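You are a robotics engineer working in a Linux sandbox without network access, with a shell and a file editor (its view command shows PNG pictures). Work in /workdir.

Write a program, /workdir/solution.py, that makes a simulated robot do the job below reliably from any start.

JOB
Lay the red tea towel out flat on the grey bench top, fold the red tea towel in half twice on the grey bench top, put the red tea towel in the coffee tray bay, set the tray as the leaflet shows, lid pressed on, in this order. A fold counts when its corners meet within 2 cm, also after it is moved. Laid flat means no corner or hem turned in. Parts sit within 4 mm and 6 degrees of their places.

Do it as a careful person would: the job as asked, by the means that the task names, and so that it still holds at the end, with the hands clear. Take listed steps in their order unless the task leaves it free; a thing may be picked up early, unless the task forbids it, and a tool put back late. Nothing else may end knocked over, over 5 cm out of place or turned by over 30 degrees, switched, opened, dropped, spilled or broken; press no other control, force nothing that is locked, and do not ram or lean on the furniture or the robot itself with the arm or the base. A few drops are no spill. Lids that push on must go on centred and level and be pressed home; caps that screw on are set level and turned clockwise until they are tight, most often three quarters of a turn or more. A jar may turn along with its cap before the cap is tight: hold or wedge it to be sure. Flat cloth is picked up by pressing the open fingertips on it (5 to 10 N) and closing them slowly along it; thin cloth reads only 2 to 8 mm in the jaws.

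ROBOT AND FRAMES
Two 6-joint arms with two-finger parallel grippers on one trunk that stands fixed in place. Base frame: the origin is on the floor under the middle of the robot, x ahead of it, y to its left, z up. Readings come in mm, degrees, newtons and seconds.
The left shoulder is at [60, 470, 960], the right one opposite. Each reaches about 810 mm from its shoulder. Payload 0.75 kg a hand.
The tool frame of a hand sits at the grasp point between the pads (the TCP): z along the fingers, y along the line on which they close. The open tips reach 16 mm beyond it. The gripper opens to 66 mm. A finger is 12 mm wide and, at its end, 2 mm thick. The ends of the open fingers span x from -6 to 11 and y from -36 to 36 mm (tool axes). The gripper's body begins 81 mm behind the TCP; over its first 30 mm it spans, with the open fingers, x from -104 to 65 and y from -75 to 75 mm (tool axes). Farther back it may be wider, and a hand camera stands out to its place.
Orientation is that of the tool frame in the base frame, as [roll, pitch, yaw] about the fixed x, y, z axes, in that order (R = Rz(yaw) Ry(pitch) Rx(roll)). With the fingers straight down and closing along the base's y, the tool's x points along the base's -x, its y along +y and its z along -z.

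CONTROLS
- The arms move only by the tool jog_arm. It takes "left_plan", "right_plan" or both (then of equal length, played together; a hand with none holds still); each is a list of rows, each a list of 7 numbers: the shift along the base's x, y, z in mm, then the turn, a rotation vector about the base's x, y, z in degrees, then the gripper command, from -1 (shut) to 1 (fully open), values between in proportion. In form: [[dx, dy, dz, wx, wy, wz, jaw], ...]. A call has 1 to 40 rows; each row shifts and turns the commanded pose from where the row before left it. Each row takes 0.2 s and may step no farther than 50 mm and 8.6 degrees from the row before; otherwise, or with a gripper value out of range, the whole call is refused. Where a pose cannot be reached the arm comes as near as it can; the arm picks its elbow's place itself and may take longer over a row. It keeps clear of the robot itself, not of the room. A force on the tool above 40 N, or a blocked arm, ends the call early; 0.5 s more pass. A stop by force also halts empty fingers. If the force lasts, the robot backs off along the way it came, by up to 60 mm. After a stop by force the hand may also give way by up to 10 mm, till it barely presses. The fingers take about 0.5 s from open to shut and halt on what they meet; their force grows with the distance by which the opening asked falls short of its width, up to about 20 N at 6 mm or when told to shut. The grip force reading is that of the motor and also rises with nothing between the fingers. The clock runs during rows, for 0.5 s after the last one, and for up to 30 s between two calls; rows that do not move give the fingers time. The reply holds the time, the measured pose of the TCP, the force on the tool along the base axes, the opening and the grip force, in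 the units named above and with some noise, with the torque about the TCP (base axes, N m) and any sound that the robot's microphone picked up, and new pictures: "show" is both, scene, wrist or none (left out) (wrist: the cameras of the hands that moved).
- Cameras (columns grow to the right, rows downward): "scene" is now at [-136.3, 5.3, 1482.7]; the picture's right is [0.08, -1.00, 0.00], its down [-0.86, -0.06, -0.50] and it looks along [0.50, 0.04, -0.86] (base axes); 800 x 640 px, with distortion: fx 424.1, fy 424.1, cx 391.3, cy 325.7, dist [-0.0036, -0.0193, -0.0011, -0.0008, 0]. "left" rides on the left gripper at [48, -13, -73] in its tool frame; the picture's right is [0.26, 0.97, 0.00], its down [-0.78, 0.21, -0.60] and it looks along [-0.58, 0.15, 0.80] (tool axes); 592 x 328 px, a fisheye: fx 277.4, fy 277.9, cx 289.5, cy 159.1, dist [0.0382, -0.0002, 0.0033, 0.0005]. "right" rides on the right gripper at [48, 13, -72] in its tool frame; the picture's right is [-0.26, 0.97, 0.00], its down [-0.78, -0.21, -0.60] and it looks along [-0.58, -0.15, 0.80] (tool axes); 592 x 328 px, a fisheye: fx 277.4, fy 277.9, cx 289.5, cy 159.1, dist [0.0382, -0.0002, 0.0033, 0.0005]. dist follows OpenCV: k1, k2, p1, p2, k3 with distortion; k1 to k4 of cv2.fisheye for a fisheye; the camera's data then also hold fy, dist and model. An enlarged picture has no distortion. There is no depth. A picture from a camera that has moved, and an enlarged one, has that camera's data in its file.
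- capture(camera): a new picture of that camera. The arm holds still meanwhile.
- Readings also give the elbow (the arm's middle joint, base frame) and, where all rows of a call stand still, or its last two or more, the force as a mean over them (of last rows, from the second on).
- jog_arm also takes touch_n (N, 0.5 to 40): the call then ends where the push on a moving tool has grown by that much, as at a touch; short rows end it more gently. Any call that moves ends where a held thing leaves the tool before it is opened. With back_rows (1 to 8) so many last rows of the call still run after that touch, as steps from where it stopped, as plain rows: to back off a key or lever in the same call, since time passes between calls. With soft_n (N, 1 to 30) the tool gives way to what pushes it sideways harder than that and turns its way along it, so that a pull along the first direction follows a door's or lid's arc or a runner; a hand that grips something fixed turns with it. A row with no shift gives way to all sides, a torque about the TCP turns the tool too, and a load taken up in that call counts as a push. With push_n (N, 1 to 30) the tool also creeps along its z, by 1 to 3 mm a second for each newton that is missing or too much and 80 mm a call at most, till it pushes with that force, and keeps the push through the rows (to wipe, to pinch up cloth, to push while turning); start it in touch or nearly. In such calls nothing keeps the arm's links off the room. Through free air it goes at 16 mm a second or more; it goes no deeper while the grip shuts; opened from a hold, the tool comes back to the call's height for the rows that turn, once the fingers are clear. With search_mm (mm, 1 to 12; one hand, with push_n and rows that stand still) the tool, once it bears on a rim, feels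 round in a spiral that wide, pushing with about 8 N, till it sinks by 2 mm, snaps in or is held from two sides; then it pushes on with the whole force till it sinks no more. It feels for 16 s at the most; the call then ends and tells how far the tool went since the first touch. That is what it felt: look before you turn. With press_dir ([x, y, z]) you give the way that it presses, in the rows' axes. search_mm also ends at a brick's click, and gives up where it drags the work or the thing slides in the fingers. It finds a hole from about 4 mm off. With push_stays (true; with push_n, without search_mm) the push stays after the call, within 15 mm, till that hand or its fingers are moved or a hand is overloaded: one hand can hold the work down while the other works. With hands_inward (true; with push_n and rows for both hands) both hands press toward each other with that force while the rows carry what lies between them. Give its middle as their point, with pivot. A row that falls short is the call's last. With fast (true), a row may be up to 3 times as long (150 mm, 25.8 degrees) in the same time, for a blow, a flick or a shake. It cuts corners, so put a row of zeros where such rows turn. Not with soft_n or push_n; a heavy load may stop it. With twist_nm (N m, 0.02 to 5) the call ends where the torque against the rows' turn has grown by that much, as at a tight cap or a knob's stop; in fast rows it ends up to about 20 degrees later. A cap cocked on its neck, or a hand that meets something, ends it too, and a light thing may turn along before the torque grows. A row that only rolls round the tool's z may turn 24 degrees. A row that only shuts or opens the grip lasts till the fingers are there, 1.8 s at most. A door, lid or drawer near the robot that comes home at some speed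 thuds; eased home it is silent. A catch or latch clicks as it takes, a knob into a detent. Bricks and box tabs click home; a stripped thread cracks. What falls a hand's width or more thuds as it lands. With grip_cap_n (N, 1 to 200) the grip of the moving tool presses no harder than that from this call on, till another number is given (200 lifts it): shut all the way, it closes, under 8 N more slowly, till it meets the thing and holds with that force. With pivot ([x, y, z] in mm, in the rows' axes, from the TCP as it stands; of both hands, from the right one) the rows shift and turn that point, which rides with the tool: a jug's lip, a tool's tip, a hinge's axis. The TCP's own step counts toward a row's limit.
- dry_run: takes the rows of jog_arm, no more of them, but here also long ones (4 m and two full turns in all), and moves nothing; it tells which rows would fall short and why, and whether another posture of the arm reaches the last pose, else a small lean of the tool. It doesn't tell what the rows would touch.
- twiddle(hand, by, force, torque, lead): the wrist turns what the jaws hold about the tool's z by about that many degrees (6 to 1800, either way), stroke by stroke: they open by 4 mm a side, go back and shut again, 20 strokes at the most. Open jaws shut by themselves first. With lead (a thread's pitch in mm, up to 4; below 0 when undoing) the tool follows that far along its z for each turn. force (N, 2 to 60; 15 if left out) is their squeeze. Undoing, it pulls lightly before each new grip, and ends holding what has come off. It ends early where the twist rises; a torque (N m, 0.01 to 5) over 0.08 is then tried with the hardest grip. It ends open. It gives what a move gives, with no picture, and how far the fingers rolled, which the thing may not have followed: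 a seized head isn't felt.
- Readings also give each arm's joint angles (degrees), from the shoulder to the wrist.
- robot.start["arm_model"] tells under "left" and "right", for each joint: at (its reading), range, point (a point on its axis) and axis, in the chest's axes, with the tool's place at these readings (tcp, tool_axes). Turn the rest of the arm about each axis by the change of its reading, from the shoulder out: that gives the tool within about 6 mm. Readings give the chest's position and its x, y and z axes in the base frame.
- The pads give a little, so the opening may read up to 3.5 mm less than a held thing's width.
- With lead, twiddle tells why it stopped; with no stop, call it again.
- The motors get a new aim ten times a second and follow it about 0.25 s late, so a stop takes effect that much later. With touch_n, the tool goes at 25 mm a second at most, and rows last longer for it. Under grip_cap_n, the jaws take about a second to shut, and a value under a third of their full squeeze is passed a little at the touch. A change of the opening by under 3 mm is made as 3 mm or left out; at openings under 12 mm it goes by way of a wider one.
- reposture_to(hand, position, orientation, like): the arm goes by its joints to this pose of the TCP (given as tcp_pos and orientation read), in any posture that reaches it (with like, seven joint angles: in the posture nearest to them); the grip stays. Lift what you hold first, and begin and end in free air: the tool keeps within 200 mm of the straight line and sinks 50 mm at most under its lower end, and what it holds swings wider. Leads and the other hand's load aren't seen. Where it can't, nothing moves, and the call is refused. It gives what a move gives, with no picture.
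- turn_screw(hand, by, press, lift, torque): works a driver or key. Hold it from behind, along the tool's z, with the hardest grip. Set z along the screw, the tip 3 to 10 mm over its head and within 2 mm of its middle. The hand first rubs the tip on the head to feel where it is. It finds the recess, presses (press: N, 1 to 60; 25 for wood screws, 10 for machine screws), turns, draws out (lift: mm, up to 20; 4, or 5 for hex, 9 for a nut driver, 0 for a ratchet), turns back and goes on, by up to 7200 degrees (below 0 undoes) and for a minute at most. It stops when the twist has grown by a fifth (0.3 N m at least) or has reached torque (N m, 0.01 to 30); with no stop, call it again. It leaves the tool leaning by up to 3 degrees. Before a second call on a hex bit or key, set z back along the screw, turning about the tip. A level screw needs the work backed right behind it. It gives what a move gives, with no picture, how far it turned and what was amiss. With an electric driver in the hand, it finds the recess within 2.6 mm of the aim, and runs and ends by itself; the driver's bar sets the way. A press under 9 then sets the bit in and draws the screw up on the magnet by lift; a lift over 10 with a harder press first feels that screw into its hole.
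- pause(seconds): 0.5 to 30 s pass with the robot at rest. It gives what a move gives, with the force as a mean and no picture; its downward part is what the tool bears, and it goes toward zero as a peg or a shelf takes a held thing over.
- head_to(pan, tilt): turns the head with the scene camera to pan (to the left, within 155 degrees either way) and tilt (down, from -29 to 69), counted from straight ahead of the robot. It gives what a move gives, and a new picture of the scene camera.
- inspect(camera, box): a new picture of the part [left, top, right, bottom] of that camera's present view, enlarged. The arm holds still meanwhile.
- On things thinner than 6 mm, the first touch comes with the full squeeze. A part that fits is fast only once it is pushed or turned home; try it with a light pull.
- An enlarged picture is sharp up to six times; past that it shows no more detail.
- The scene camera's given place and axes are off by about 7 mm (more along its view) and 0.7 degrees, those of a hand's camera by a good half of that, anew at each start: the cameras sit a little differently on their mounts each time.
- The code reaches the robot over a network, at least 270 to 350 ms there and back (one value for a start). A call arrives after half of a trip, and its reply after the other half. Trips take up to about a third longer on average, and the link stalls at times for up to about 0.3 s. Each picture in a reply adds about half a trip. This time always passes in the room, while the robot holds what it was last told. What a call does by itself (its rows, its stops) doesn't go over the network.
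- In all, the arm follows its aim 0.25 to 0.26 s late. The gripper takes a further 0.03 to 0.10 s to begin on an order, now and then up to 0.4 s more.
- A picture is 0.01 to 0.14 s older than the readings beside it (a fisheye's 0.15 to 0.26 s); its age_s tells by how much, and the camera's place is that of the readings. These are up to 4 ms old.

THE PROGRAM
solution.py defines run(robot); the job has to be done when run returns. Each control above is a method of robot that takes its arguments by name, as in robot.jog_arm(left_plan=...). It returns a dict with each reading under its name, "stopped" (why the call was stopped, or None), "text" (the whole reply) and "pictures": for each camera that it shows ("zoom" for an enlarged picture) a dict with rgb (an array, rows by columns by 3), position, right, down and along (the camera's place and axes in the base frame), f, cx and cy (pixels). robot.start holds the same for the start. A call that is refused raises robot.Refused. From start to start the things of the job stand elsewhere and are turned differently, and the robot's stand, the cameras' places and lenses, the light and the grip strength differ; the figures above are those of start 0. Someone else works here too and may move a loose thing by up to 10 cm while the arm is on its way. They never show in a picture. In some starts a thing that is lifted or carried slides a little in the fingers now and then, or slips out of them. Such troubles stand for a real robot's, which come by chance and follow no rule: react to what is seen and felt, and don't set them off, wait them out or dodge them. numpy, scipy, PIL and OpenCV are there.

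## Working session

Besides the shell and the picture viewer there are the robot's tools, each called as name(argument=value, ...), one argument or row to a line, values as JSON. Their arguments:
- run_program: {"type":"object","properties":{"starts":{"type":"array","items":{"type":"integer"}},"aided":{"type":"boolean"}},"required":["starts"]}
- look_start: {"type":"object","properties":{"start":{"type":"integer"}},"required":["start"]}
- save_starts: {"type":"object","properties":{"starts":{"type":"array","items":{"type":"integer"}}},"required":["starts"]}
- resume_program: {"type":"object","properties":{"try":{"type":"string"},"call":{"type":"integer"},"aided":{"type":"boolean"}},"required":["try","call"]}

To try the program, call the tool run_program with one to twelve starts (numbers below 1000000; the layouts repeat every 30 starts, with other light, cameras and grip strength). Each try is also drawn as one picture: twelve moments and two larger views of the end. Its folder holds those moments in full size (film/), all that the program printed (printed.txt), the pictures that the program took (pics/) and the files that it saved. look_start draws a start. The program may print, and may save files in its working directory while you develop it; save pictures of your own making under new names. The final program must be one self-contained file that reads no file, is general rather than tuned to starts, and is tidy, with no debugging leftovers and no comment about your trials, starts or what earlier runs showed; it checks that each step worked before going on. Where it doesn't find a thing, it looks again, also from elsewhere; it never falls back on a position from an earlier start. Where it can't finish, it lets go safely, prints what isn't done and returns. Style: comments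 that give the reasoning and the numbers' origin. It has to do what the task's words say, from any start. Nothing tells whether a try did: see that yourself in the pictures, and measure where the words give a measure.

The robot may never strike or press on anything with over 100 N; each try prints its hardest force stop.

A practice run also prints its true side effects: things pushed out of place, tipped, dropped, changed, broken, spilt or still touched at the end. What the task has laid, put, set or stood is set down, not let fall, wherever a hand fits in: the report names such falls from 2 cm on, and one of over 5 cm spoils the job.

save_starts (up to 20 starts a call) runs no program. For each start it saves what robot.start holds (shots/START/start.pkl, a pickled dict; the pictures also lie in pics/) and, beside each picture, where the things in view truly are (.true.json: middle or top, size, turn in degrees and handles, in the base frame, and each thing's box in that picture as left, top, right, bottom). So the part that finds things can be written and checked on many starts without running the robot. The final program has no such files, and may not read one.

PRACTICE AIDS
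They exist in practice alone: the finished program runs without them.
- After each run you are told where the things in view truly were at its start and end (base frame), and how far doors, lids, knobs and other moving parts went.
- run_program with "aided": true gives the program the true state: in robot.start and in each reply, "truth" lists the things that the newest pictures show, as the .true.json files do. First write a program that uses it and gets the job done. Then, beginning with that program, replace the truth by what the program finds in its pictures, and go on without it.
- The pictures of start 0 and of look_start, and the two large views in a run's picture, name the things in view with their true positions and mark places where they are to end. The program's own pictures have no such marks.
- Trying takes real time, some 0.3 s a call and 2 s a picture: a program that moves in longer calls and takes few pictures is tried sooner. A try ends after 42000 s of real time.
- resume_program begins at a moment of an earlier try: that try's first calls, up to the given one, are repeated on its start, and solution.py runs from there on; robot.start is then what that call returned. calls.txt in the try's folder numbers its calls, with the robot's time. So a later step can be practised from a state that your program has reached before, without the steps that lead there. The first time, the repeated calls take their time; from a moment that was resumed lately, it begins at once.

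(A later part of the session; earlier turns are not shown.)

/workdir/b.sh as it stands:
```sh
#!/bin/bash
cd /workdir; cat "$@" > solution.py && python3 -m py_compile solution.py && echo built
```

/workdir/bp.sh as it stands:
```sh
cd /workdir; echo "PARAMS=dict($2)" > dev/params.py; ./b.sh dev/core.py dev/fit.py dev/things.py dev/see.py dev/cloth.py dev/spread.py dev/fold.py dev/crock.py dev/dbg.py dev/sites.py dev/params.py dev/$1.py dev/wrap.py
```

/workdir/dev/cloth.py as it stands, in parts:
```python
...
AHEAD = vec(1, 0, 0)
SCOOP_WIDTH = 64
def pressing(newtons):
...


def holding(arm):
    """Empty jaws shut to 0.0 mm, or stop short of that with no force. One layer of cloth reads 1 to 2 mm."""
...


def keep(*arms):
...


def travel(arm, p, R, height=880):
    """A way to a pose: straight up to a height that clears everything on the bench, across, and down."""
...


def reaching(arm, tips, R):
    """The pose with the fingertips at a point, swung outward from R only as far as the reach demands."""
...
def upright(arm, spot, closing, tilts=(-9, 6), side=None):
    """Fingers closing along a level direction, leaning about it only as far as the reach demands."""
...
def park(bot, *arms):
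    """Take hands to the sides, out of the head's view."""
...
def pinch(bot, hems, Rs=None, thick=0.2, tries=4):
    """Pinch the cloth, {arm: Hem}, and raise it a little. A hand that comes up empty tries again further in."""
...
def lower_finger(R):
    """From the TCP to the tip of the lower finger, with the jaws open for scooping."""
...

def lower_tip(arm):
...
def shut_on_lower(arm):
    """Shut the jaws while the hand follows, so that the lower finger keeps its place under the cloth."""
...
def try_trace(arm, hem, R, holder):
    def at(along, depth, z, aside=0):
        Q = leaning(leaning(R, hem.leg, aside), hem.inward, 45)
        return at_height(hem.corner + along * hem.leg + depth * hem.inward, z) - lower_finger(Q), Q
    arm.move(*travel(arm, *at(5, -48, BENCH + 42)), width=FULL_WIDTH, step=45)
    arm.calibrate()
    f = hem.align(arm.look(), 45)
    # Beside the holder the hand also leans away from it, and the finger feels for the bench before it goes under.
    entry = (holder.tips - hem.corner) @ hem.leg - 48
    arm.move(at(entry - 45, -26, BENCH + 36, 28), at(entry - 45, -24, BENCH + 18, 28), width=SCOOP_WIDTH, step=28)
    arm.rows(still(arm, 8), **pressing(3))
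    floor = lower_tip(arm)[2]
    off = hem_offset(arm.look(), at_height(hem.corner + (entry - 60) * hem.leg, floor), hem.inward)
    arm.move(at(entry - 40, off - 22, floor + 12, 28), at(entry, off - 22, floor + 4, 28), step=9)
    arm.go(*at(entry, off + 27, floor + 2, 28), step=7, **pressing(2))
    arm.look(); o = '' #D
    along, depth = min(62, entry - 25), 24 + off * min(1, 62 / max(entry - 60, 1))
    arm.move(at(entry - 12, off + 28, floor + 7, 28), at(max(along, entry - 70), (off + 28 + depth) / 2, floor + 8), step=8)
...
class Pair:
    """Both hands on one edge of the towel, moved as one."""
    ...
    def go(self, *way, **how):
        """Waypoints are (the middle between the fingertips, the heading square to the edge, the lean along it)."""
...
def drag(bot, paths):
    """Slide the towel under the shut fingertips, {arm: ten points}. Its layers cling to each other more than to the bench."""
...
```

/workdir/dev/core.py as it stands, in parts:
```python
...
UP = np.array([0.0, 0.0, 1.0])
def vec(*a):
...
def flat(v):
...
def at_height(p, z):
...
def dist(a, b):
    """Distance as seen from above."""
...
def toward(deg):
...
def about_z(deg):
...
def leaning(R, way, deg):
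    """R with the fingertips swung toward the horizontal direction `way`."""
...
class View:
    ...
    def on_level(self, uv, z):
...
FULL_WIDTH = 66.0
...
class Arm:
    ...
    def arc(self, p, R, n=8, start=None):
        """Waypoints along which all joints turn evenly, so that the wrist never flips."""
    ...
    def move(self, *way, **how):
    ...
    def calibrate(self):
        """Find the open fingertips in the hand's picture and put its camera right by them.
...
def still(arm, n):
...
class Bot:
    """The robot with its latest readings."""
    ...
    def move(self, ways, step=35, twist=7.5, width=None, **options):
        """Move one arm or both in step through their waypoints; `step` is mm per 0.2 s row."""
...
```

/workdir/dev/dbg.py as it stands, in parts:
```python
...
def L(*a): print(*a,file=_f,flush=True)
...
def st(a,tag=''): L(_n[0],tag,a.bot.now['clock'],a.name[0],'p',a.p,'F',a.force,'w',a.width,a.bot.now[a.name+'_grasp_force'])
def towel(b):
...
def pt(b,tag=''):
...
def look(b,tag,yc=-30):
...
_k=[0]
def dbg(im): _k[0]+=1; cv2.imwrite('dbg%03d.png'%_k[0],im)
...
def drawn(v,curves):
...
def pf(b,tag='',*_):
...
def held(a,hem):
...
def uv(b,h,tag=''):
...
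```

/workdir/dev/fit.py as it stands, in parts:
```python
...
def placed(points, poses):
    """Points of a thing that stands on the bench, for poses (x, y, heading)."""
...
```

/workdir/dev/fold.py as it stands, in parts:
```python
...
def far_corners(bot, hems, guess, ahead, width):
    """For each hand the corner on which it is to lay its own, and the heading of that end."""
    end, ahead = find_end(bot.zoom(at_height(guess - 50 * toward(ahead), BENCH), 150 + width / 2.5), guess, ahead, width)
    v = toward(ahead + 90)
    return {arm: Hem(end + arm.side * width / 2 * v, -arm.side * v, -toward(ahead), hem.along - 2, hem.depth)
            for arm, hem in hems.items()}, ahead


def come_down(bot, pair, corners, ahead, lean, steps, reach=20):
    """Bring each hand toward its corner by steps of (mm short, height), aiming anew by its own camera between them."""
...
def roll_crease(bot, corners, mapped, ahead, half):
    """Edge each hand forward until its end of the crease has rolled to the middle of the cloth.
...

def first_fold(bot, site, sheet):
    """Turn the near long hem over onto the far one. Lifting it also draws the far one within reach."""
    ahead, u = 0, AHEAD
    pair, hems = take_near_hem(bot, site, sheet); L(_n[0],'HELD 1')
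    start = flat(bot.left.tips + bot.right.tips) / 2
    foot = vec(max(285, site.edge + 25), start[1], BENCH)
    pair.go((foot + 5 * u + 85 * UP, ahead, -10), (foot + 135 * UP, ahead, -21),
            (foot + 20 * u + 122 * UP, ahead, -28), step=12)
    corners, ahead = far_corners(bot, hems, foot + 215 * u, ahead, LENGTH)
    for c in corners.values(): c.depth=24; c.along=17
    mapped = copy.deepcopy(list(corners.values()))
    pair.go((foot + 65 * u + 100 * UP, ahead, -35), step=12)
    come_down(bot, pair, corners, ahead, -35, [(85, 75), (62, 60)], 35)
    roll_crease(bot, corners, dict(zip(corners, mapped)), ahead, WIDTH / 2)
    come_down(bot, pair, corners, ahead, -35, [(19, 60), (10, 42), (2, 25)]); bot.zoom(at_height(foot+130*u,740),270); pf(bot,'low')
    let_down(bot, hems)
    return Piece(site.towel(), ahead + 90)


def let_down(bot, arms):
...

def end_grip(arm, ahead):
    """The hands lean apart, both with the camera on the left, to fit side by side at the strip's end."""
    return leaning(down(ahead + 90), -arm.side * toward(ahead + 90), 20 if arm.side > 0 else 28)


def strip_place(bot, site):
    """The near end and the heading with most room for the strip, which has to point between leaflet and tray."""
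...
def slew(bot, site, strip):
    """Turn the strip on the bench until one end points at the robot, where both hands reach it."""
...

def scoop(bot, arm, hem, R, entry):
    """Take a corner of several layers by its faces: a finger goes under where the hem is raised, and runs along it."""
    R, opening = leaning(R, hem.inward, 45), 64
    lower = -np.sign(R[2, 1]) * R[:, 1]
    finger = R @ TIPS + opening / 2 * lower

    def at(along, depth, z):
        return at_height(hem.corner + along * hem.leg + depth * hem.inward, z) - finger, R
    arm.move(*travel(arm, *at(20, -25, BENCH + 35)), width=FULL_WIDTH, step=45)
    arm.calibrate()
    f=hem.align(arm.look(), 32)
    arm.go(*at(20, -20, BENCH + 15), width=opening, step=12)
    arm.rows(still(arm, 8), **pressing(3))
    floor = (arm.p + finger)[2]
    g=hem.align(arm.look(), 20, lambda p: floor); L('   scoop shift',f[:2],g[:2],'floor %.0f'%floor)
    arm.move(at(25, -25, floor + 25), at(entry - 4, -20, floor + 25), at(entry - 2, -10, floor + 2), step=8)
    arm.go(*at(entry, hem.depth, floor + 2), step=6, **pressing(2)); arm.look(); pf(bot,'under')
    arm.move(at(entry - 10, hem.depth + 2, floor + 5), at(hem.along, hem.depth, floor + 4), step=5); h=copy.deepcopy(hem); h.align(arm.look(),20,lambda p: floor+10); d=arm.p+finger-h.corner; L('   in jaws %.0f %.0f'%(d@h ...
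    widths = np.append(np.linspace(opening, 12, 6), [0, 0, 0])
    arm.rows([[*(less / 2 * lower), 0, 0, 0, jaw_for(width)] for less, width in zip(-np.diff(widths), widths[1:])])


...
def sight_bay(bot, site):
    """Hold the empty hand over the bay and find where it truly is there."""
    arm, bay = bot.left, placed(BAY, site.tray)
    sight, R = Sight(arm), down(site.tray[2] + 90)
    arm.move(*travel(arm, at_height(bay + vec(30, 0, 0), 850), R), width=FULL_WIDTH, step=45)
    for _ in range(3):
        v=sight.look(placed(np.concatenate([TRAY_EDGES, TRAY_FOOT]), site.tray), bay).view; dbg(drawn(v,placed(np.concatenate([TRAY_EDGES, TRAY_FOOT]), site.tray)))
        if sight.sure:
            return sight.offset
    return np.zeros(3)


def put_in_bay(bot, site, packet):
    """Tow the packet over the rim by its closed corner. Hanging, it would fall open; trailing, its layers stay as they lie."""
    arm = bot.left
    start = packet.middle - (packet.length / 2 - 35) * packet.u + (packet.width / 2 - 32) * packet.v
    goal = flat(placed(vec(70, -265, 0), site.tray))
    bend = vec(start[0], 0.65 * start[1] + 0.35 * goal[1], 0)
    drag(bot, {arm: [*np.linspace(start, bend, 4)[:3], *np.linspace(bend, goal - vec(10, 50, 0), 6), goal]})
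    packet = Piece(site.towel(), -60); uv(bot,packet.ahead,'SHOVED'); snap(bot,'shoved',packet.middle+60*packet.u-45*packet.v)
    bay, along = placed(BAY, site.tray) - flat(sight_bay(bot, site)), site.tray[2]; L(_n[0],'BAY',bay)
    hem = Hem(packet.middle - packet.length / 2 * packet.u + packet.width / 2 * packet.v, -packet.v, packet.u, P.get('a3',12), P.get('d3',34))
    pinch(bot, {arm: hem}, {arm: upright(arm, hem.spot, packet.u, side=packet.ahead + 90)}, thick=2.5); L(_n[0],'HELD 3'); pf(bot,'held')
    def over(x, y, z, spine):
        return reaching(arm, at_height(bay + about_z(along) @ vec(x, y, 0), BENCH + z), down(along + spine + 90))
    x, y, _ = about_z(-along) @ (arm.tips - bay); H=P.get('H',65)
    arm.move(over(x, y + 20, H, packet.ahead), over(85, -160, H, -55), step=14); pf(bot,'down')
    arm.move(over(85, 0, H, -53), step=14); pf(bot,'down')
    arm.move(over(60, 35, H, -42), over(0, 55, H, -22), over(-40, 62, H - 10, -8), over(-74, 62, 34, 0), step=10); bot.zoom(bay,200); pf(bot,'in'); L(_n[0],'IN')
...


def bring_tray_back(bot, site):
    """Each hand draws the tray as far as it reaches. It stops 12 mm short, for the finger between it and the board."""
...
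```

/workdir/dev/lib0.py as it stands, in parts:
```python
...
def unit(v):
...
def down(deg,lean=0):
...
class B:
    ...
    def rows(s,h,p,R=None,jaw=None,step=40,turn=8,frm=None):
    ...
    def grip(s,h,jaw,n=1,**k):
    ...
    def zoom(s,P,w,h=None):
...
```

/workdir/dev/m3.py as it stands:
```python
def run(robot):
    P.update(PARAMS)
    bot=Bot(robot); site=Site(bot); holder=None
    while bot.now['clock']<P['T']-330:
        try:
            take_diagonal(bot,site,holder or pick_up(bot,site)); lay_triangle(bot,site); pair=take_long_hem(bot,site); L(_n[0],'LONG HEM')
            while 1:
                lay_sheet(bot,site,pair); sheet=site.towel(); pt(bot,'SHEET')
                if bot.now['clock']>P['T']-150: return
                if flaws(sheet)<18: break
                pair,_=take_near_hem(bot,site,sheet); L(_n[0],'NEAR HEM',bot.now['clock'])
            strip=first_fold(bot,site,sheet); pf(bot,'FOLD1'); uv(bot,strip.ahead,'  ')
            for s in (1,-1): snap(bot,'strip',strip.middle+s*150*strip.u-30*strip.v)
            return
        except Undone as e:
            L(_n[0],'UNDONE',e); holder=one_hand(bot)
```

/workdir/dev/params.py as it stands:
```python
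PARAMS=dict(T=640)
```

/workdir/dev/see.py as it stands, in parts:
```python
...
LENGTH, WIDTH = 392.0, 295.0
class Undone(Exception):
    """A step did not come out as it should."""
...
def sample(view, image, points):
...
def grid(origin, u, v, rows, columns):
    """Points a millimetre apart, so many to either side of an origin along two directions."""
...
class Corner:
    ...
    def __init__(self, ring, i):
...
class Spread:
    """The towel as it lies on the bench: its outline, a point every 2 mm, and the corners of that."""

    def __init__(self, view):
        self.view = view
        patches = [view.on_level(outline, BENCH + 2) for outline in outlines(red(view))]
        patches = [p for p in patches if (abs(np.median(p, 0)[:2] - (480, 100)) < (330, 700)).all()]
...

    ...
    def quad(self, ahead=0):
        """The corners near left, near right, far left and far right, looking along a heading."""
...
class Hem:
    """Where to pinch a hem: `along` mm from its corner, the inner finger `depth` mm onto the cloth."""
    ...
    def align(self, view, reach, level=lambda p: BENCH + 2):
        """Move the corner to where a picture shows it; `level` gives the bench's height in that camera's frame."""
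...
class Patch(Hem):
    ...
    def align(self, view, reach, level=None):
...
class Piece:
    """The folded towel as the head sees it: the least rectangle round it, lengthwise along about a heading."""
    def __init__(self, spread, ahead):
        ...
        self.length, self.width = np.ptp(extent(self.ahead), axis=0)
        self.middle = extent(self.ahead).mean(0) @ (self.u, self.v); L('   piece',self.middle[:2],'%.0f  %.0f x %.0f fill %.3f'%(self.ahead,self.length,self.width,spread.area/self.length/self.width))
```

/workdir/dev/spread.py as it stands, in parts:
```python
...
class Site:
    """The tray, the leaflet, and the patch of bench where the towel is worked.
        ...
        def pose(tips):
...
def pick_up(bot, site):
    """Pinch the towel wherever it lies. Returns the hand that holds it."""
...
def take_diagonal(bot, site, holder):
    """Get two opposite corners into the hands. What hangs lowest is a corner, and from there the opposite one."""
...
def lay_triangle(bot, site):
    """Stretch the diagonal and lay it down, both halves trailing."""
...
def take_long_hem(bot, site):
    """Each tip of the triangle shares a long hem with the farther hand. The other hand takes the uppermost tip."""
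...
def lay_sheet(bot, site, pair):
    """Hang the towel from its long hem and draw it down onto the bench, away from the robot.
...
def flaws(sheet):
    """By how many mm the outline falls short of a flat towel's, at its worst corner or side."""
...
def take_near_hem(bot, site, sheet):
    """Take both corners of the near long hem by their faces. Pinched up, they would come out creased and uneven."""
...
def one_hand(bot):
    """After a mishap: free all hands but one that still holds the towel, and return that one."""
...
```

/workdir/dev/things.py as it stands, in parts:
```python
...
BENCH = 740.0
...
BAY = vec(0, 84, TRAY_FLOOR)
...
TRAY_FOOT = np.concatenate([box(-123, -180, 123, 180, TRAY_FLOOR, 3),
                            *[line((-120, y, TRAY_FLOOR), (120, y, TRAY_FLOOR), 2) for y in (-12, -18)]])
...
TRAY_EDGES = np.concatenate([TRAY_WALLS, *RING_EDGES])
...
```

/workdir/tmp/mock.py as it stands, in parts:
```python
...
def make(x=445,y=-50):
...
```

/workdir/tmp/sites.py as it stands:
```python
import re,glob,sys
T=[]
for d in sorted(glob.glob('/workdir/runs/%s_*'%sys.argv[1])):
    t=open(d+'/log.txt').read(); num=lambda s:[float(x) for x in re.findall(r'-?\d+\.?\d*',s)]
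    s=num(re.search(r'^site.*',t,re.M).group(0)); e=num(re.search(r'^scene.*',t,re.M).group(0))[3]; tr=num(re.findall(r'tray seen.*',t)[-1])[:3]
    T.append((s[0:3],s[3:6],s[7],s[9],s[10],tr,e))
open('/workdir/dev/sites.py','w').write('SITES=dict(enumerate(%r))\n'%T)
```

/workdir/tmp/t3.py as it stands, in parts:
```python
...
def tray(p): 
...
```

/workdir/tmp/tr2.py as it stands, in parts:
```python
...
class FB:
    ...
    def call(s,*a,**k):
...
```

```bash
cd /workdir; cp dev/fold.py dev/fold_165.py; python3 - <<'E'
s=open('dev/see.py').read()
s+='''

def innermost_hem(view, corner, edge, inward):
    """How far inside the outline the last hem runs that leaves a corner about along an edge.

    A hem on cloth is a faint but sharp step in brightness, which 44 mm of its length lift out of the weave."""
    light, steps = np.log(view.rgb[..., 0].astype(np.float32) + 10), []
    for slant in np.linspace(-0.4, 0.4, 21):
        way = unit(edge + slant * inward)
        strip = sample(view, light, grid(corner + 14 * edge + 22 * way + 42 * inward, way / 2, inward / 2, 44, 96))
        fine, broad = (ndimage.gaussian_filter(strip, (4, blur), order=(0, 1)) for blur in (1.1, 2.5))
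        steps.append(abs(np.median(fine - broad, 0)))
    plain = np.max(steps, 0) / np.median(steps)
    # The weave alone comes to seven times the median. What is much weaker than an edge beside it is only its echo.
    hems = (plain > 8) & (plain == ndimage.maximum_filter1d(plain, 9)) & (plain > 0.25 * ndimage.maximum_filter1d(plain, 21))
    return np.flatnonzero(hems[12:-12]).max(initial=0) / 2


def stagger(bot, near, u, v, z=BENCH + 3):
    """How far apart the layers end at a corner of the folded towel. From there, u and v point along its edges."""
    view = bot.zoom(at_height(near + 45 * (u + v), z), 133)
    ring = Spread(view, z).ring
    ring = ring[np.linalg.norm(ring - ring[np.argmin(ring @ (u + v))], axis=1) < 60]
    corner = at_height((ring @ u).min() * u + (ring @ v).min() * v, z)
    steps, notch = (innermost_hem(view, corner, v, u), innermost_hem(view, corner, u, v)), np.linalg.norm(ring - corner, axis=1).min()
    checked(bot, view, corner, u, v, steps, notch) #D
    return max(np.hypot(*steps), 1.3 * notch)
'''
s=s.replace('''    def __init__(self, view):
        self.view = view
        patches = [view.on_level(outline, BENCH + 2)''','''    def __init__(self, view, z=BENCH + 2):
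        self.view = view
        patches = [view.on_level(outline, z)''')
s=s.replace('''@ (self.u, self.v); L('   piece',self.middle[:2],'%.0f  %.0f x %.0f fill %.3f'%(self.ahead,self.length,self.width,spread.area/self.length/self.width))
''','''@ (self.u, self.v)
        L('   piece',self.middle[:2],'%.0f  %.0f x %.0f fill %.3f'%(self.ahead,self.length,self.width,spread.area/self.length/self.width)) #D

    def corner(self, end, side):
        """The corner at the far (1) or near (-1) end, on the left (1) or right (-1) side."""
        return self.middle + end * self.length / 2 * self.u + side * self.width / 2 * self.v

    def gap(self, bot, ends, length, z=BENCH + 3):
        """How far apart the corners lie on the open, right side, for a piece that is to be so long.

        A layer that falls short shows its hem. One that overshoots hides the other, but makes the piece larger."""
        seen = max(stagger(bot, self.corner(end, -1), -end * self.u, self.v, z) for end in ends)
        return max(seen, self.length - length, self.width - WIDTH / 2 - 3)
''')
open('dev/see.py','w').write(s)

open('dev/dbg.py','a').write('''def checked(b,v,c,u,w,steps,notch):
    C=corners(b); C=C[np.argsort(np.linalg.norm(C-c,axis=1))]; C=C[:2] if dist(C[2],c)>300 else C; _k[0]+=1
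    L(_n[0],'   CHECK %.0f %.0f n%.0f true %.0f %.0f (%.0f)'%(*steps,notch,np.ptp(C@u),np.ptp(C@w),np.linalg.norm(C[:,None]-C,axis=2).max()))
    pickle.dump((v.__dict__,C,c,u,w),open('check%03d.pkl'%_n[0],'wb'))
''')

s=open('dev/fold.py').read()
a=s.index('def first_fold'); b=s.index('def end_grip')
s=s[:a]+'''def let_down(bot, arms, ahead):
    """Open and leave with a forward stroke, which lays down the flap that stood in the jaws."""
    bot.move({arm: [(arm.p, None)] for arm in arms}, width=30)
    bot.call("pause", seconds=0.5)
    bot.move({arm: [reaching(arm, arm.tips + on * toward(ahead) + up * UP, arm.R) for on, up in ((14, 6), (34, 12), (40, 60))]
              for arm in arms}, step=9)
    park(bot, *arms)


def first_fold(bot, site, sheet):
    """Turn the near long hem over onto the far one. Lifting it also draws the far one within reach."""
    pair, hems = take_near_hem(bot, site, sheet)
    L(_n[0],'HELD 1') #D
    foot = vec(max(285, site.edge + 25), site.middle, BENCH)
    pair.go(*[(foot + vec(x, 0, z), 0, lean) for x, z, lean in ((5, 85, -10), (0, 135, -21), (20, 122, -28))], step=12)
    corners, ahead = far_corners(bot, hems, foot + 195 * AHEAD, 0, LENGTH)
    mapped = {arm: copy.copy(corner) for arm, corner in corners.items()}
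    pair.go((foot + vec(55, 0, 100), ahead, -35), step=12)
    come_down(bot, pair, corners, ahead, -35, [(85, 75), (62, 60)], 35)
    roll_crease(bot, corners, mapped, ahead, WIDTH / 2)
    come_down(bot, pair, corners, ahead, -35, [(19, 60), (10, 42), (2, 25)])
    bot.zoom(at_height(foot+130*AHEAD,740),270); pf(bot,'low') #D
    let_down(bot, hems, ahead)
    return Piece(site.towel(), ahead + 90)


'''+s[b:]
s=s.replace("-toward(ahead), hem.along - 2, hem.depth)","-toward(ahead), hem.along - 1, 24)")
a=s.index('def scoop('); b=s.index('# ----',a)
s=s[:a]+'''def scoop(arm, hem, R, entry):
    """Take a corner of several layers by its faces: a finger goes under where the hem is raised, and runs along it."""
    R = leaning(R, hem.inward, 45)

    def at(along, depth, z):
        return at_height(hem.corner + along * hem.leg + depth * hem.inward, z) - lower_finger(R), R
    for _ in range(3):
        arm.move(*travel(arm, *at(20, -25, BENCH + 35)), width=FULL_WIDTH, step=45)
        arm.calibrate()
        hem.align(arm.look(), 32)
        arm.go(*at(20, -20, BENCH + 15), width=SCOOP_WIDTH, step=12)
        arm.rows(still(arm, 8), **pressing(3))
        floor = lower_tip(arm)[2]
        hem.align(arm.look(), 20, lambda p: floor)
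        arm.move(at(25, -25, floor + 25), at(entry - 4, -20, floor + 25), at(entry - 2, -10, floor + 2), step=8)
        arm.go(*at(entry, hem.depth + 2, floor + 2), step=6, **pressing(2))
        # The corner creeps some 10 mm toward the finger as it rides up on it.
        arm.move(at(entry - 10, hem.depth + 4, floor + 5), at(hem.along + 10, hem.depth, floor + 4), step=5)
        arm.look() #D
        shut_on_lower(arm)
        if holding(arm):
            return
        arm.grip(SCOOP_WIDTH)
        arm.go(arm.p - 45 * arm.R[:, 2], step=12)
    raise Undone("the strip's corner could not be scooped up")


def second_fold(bot, site, strip):
    """Turn the strip's near end over onto its far one. Lifting it also draws the far one within reach."""
    arms, ahead, u = (bot.left, bot.right), strip.ahead, strip.u
    left, right = arms
    hems = {arm: Hem(corner.point, -arm.side * strip.v, u, along, depth)
            for arm, corner, (along, depth) in zip(arms, strip.spread.quad(ahead), ((14, 27), (17, 19)))}
    hems[left].rise = 25
    pinch(bot, {left: hems[left]}, {left: end_grip(left, ahead)}, thick=2)
    scoop(right, hems[right], end_grip(right, ahead), strip.width - 50)
    L(_n[0],'HELD 2') #D
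    start = flat(left.tips + right.tips) / 2
    pair = Pair(bot, (left.tips - right.tips) @ strip.v + 4, {arm: end_grip(arm, 0) for arm in arms})
    bot.move({arm: arm.arc(*pair.pose(arm, at_height(start + arm.side * pair.span / 2 * strip.v, BENCH + 55), ahead, 0))
              for arm in arms}, step=10, twist=5)
    held(right,hems[right]) #D
    # The crease is to lie as near as the head still sees it, and as far right as the hand keeps off the crockery.
    crease = vec(max(300, site.edge + 70), max(site.home[1] - 120, -125), BENCH)
    pair.go(*[(crease - back * u + up * UP, ahead, lean) for back, up, lean in ((15, 110, -7), (66, 175, -13), (30, 150, -18))], step=12)
    hems[left].along, hems[right].along = 20, 15
    corners, ahead = far_corners(bot, hems, crease + LENGTH / 2 * u, ahead, strip.width)
    end, u = sum(corner.grasp for corner in corners.values()) / 2, toward(ahead)
    pair.go(*[(at_height(end - short * u, BENCH + height), ahead, -22) for short, height in ((175, 135), (135, 95))], step=11)
    come_down(bot, pair, corners, ahead, -22, [(100, 70), (80, 60)], 35)
    come_down(bot, pair, corners, ahead, -22, [(62, 58), (46, 55), (31, 40), (19, 25)])
    bot.zoom(at_height(end-100*u,750),190); uv(bot,ahead,'  '); right.look() #D
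    let_down(bot, arms, ahead)
    return Piece(site.towel(), ahead)


'''+s[b:]
a=s.index('def put_in_bay'); b=s.index('def bring_tray_back')
s=s[:a]+'''def shove(bot, site, packet):
    """Draw the packet by its closed corner to the tray's side. It swings round as it goes, to trail that corner."""
    start = packet.corner(-1, 1) + 35 * packet.u - 32 * packet.v
    goal = flat(placed(vec(70, -265, 0), site.tray))
    goal[0] = min(goal[0], 505)     # as far as an upright pinch reaches
    bend = vec(start[0], 0.65 * start[1] + 0.35 * goal[1], 0)
    drag(bot, {bot.left: [*np.linspace(start, bend, 4)[:3], *np.linspace(bend, goal - vec(10, 50, 0), 6), goal]})
    return Piece(site.towel(), -60)


def put_in_bay(bot, site, packet):
    """Tow the packet over the rim by its closed corner. Hanging, it would fall open; trailing, its layers stay as they lie."""
    uv(bot,packet.ahead,'SHOVED') #D
    arm, bay, along = bot.left, placed(BAY, site.tray) - flat(sight_bay(bot, site)), site.tray[2]
    hem = Hem(packet.corner(-1, 1), -packet.v, packet.u, 12, P.get('d3',29))
    pinch(bot, {arm: hem}, {arm: upright(arm, hem.spot, packet.u, side=packet.ahead + 90)}, thick=2.5, tries=5)
    L(_n[0],'HELD 3'); bot.call('capture',camera='scene'); uv(bot,packet.ahead,'  ') #D

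    def over(x, y, z, spine):
        return reaching(arm, at_height(bay + about_z(along) @ vec(x, y, 0), BENCH + z), down(along + spine + 90))
    x, y, _ = about_z(-along) @ (arm.tips - bay)
    arm.move(over(x, y + 20, 65, packet.ahead), over(85, -160, 65, -55), over(85, 0, 65, -53), step=14)
    keep(arm)
    arm.move(over(60, 35, 65, -42), over(0, 55, 65, -22), over(-40, 62, 55, -8), over(-74, 62, 34, 0), step=10)
    bot.zoom(bay,200); uv(bot,0,'  in') #D
    arm.go(*over(-70, 58, 24, 0), step=6)
    arm.grip(24)
    bot.call("pause", seconds=0.5)
    arm.go(arm.p + 60 * UP, step=10)
    park(bot, arm)
    return Piece(Spread(bot.zoom(bay, 230), BENCH + 12), along)


'''+s[b:]
s=s.replace("v=sight.look(placed(np.concatenate([TRAY_EDGES, TRAY_FOOT]), site.tray), bay).view; dbg(drawn(v,placed(np.concatenate([TRAY_EDGES, TRAY_FOOT]), site.tray)))","sight.look(placed(np.concatenate([TRAY_EDGES, TRAY_FOOT]), site.tray), bay)")
open('dev/fold.py','w').write(s)
open('dev/m4.py','w').write('''def run(robot):
    P.update(PARAMS)
    bot=Bot(robot); site=Site(bot); holder=None
    def late(need): return bot.now['clock']>P['T']-need
    while not late(550):
        try:
            take_diagonal(bot,site,holder or pick_up(bot,site)); L(_n[0],'DIAGONAL',bot.now['clock']); lay_triangle(bot,site); pair=take_long_hem(bot,site); L(_n[0],'LONG HEM')
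            while 1:
                lay_sheet(bot,site,pair); sheet=site.towel(); pt(bot,'SHEET')
                if late(150): return
                if flaws(sheet)<16: break
                pair,_=take_near_hem(bot,site,sheet); L(_n[0],'NEAR HEM',bot.now['clock'])
            strip=first_fold(bot,site,sheet); pf(bot,'FOLD1'); uv(bot,strip.ahead,'  ')
            if strip.gap(bot,(1,-1),LENGTH+4)>24: raise Undone('strip')
            if late(150): return
            strip=slew(bot,site,strip); pf(bot,'SLEWED')
            packet=second_fold(bot,site,strip); uv(bot,packet.ahead,'FOLD2 t=%d'%bot.now['clock'])
            if packet.gap(bot,(1,),198)>40: raise Undone('packet')
            if late(60): return
            packet=put_in_bay(bot,site,shove(bot,site,packet)); uv(bot,packet.ahead,'BAY'); pf(bot,'BAYED'); packet.gap(bot,(1,),198,BENCH+12); return
        except Undone as e:
            L(_n[0],'UNDONE',e); holder=one_hand(bot)
''')
E
./bp.sh m4 "T=1150"; cat > tmp/k.py <<'E'
exec(open('/workdir/tmp/mock.py').read())
seq=iter([(15,40),(18,33),(20,26)]*20); _of=on_finger
def on_finger(a): _of(a); return next(seq)
for x,y in ((445,50),(495,-150)):
    m,b,s=make(x,y); sheet=s.towel(); m.rect=(vec(365+147,s.middle,0),0,295,392)
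    _fc=far_corners
    def far_corners(bot,hems,g,h,w):
        m.rect=(flat(g)-100*toward(h),h,200,w); return _fc(bot,hems,g,h,w)
    first_fold(b,s,sheet); print('t',m.t); m.rect=(vec(420,s.middle,0),90,396,149); st=Piece(s.towel(),90); print(st.gap(b,(1,-1),396))
    n,h=strip_place(b,s); m.rect=(n+196*toward(h),h,396,149); pk=second_fold(b,s,slew(b,s,st)); far_corners=_fc
    g=vec(min(x+70,505),s.tray[1]-265,0); m.rect=(g+65*toward(-58)-43*toward(32),-58,200,155); put_in_bay(b,s,shove(b,s,pk))
E
python3 tmp/k.py 2>&1 | cut -c1-150
```

```text
built
12 DRAGGED t=28 None
     l shift [0. 0.] [0. 0.] level -0.2 z 740
44    trace r [  1. -26.] floor 740 entry 100 off 1 end 41 32:  40,15 33,18 26,20
   LIMIT 48 left ('body', array([191., 176., 811.])) [323. 282. 809.]
   LIMIT 51 left ('body', array([201., 111., 816.])) [358.  41. 807.]
63    trace l [ 1. 25.] floor 740 entry 321 off 1 end 41 31:  40,15 33,18 26,20
69 HELD 1
   end 0.97 [481. 122.] 0 guess off [1. 0.]
   aim [-2.  0.] [-2.  0.]
   lean [-32.8   0. ] [-15.5  16.2]
77  | l s62 z60 B202 | r s60 z55 B202
79  | l s56 z60 B202 | r s54 z55 B202
81  | l s50 z60 B202 | r s48 z55 B202
83  | l s44 z60 B202 | r s42 z55 B202
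85  | l s38 z60 B202 | r s36 z55 B202
87  | l s32 z60 B202 | r s30 z55 B202
89  | l s26 z60 B202 | r s24 z55 B202
   aim [1. 0.] [1. 0.]
   aim [0. 0.] [0. 0.]
   lean [-32.9   0. ] [-15.5  16.4]
   piece [379.4 121.7] 90  392 x 201 fill 0.998
t 180.19999999999982
   piece [419.3 121.7] 90  396 x 150 fill 0.997
106    CHECK 0 0 n1 true 0 0 (0)
107    CHECK 0 0 n1 true 0 0 (0)
1.8379553713182009
   place [340.  60.  40.] 31
   place [340.  60.  40.] 31
   piece [489.4 185.7] 40  396 x 149 fill 0.999
     l shift [0.8 0.6] [ 0.6 -0.8] level -0.2 z 740
143 HELD 2
   end 0.96 [450.1  56. ] 40 guess off [0. 0.]
   aim [-1.5 -1.3] [-1.5 -1.3]
   lean [-20.2 -19.6] [16.  31.2]
   aim [0.8 0.6] [0. 0.]
   aim [0. 0.] [0. 0.]
   aim [0. 0.] [-0.6  0.8]
   lean [-20.3 -18.8] [16.5 31.1]
   piece [372.9  -8.3] 40  200 x 149 fill 0.999
   piece [502.2 246.8] -58  200 x 155 fill 0.999
   sight 0.03 [-5.3  0.1 -7.7] [ 3.5  0.6 -1.1]
   sight 0.05 [-6.9 -1.  -8.8] [ 3.7  0.9 -0.9]
   sight 0.05 [-7.5 -1.1 -9.2] [ 3.7  1.1 -0.9]
     l shift [ 1.4 -0.3] [0. 0.] level -0.2 z 740
201 HELD 3
Traceback (most recent call last):
  File "/workdir/tmp/k.py", line 11, in <module>
    g=vec(min(x+70,505),s.tray[1]-265,0); m.rect=(g+65*toward(-58)-43*toward(32),-58,200,155); put_in_bay(b,s,shove(b,s,pk))
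                                                                                               ~~~~~~~~~~^^^^^^^^^^^^^^^^^^^
  File "/workdir/solution.py", line 1639, in put_in_bay
    return Piece(Spread(bot.zoom(bay, 230), BENCH + 12), along)
                 ~~~~~~^^^^^^^^^^^^^^^^^^^^^^^^^^^^^^^^
  File "/workdir/solution.py", line 724, in __init__
    raise Undone("the towel is not in sight on the bench")
Undone: the towel is not in sight on the bench
```

```bash
cd /workdir; sed -i 's/at(5, -48, BENCH + 42)/at(5, -30, BENCH + 30)/; s/at(entry - 45, -26, BENCH + 36, 28), at(entry - 45, -24, BENCH + 18, 28)/at(entry - 45, -22, BENCH + 34, 28), at(entry - 45, -22, BENCH + 18, 28)/' dev/cloth.py; ./bp.sh m4 "T=1150"
```

```text
built
```

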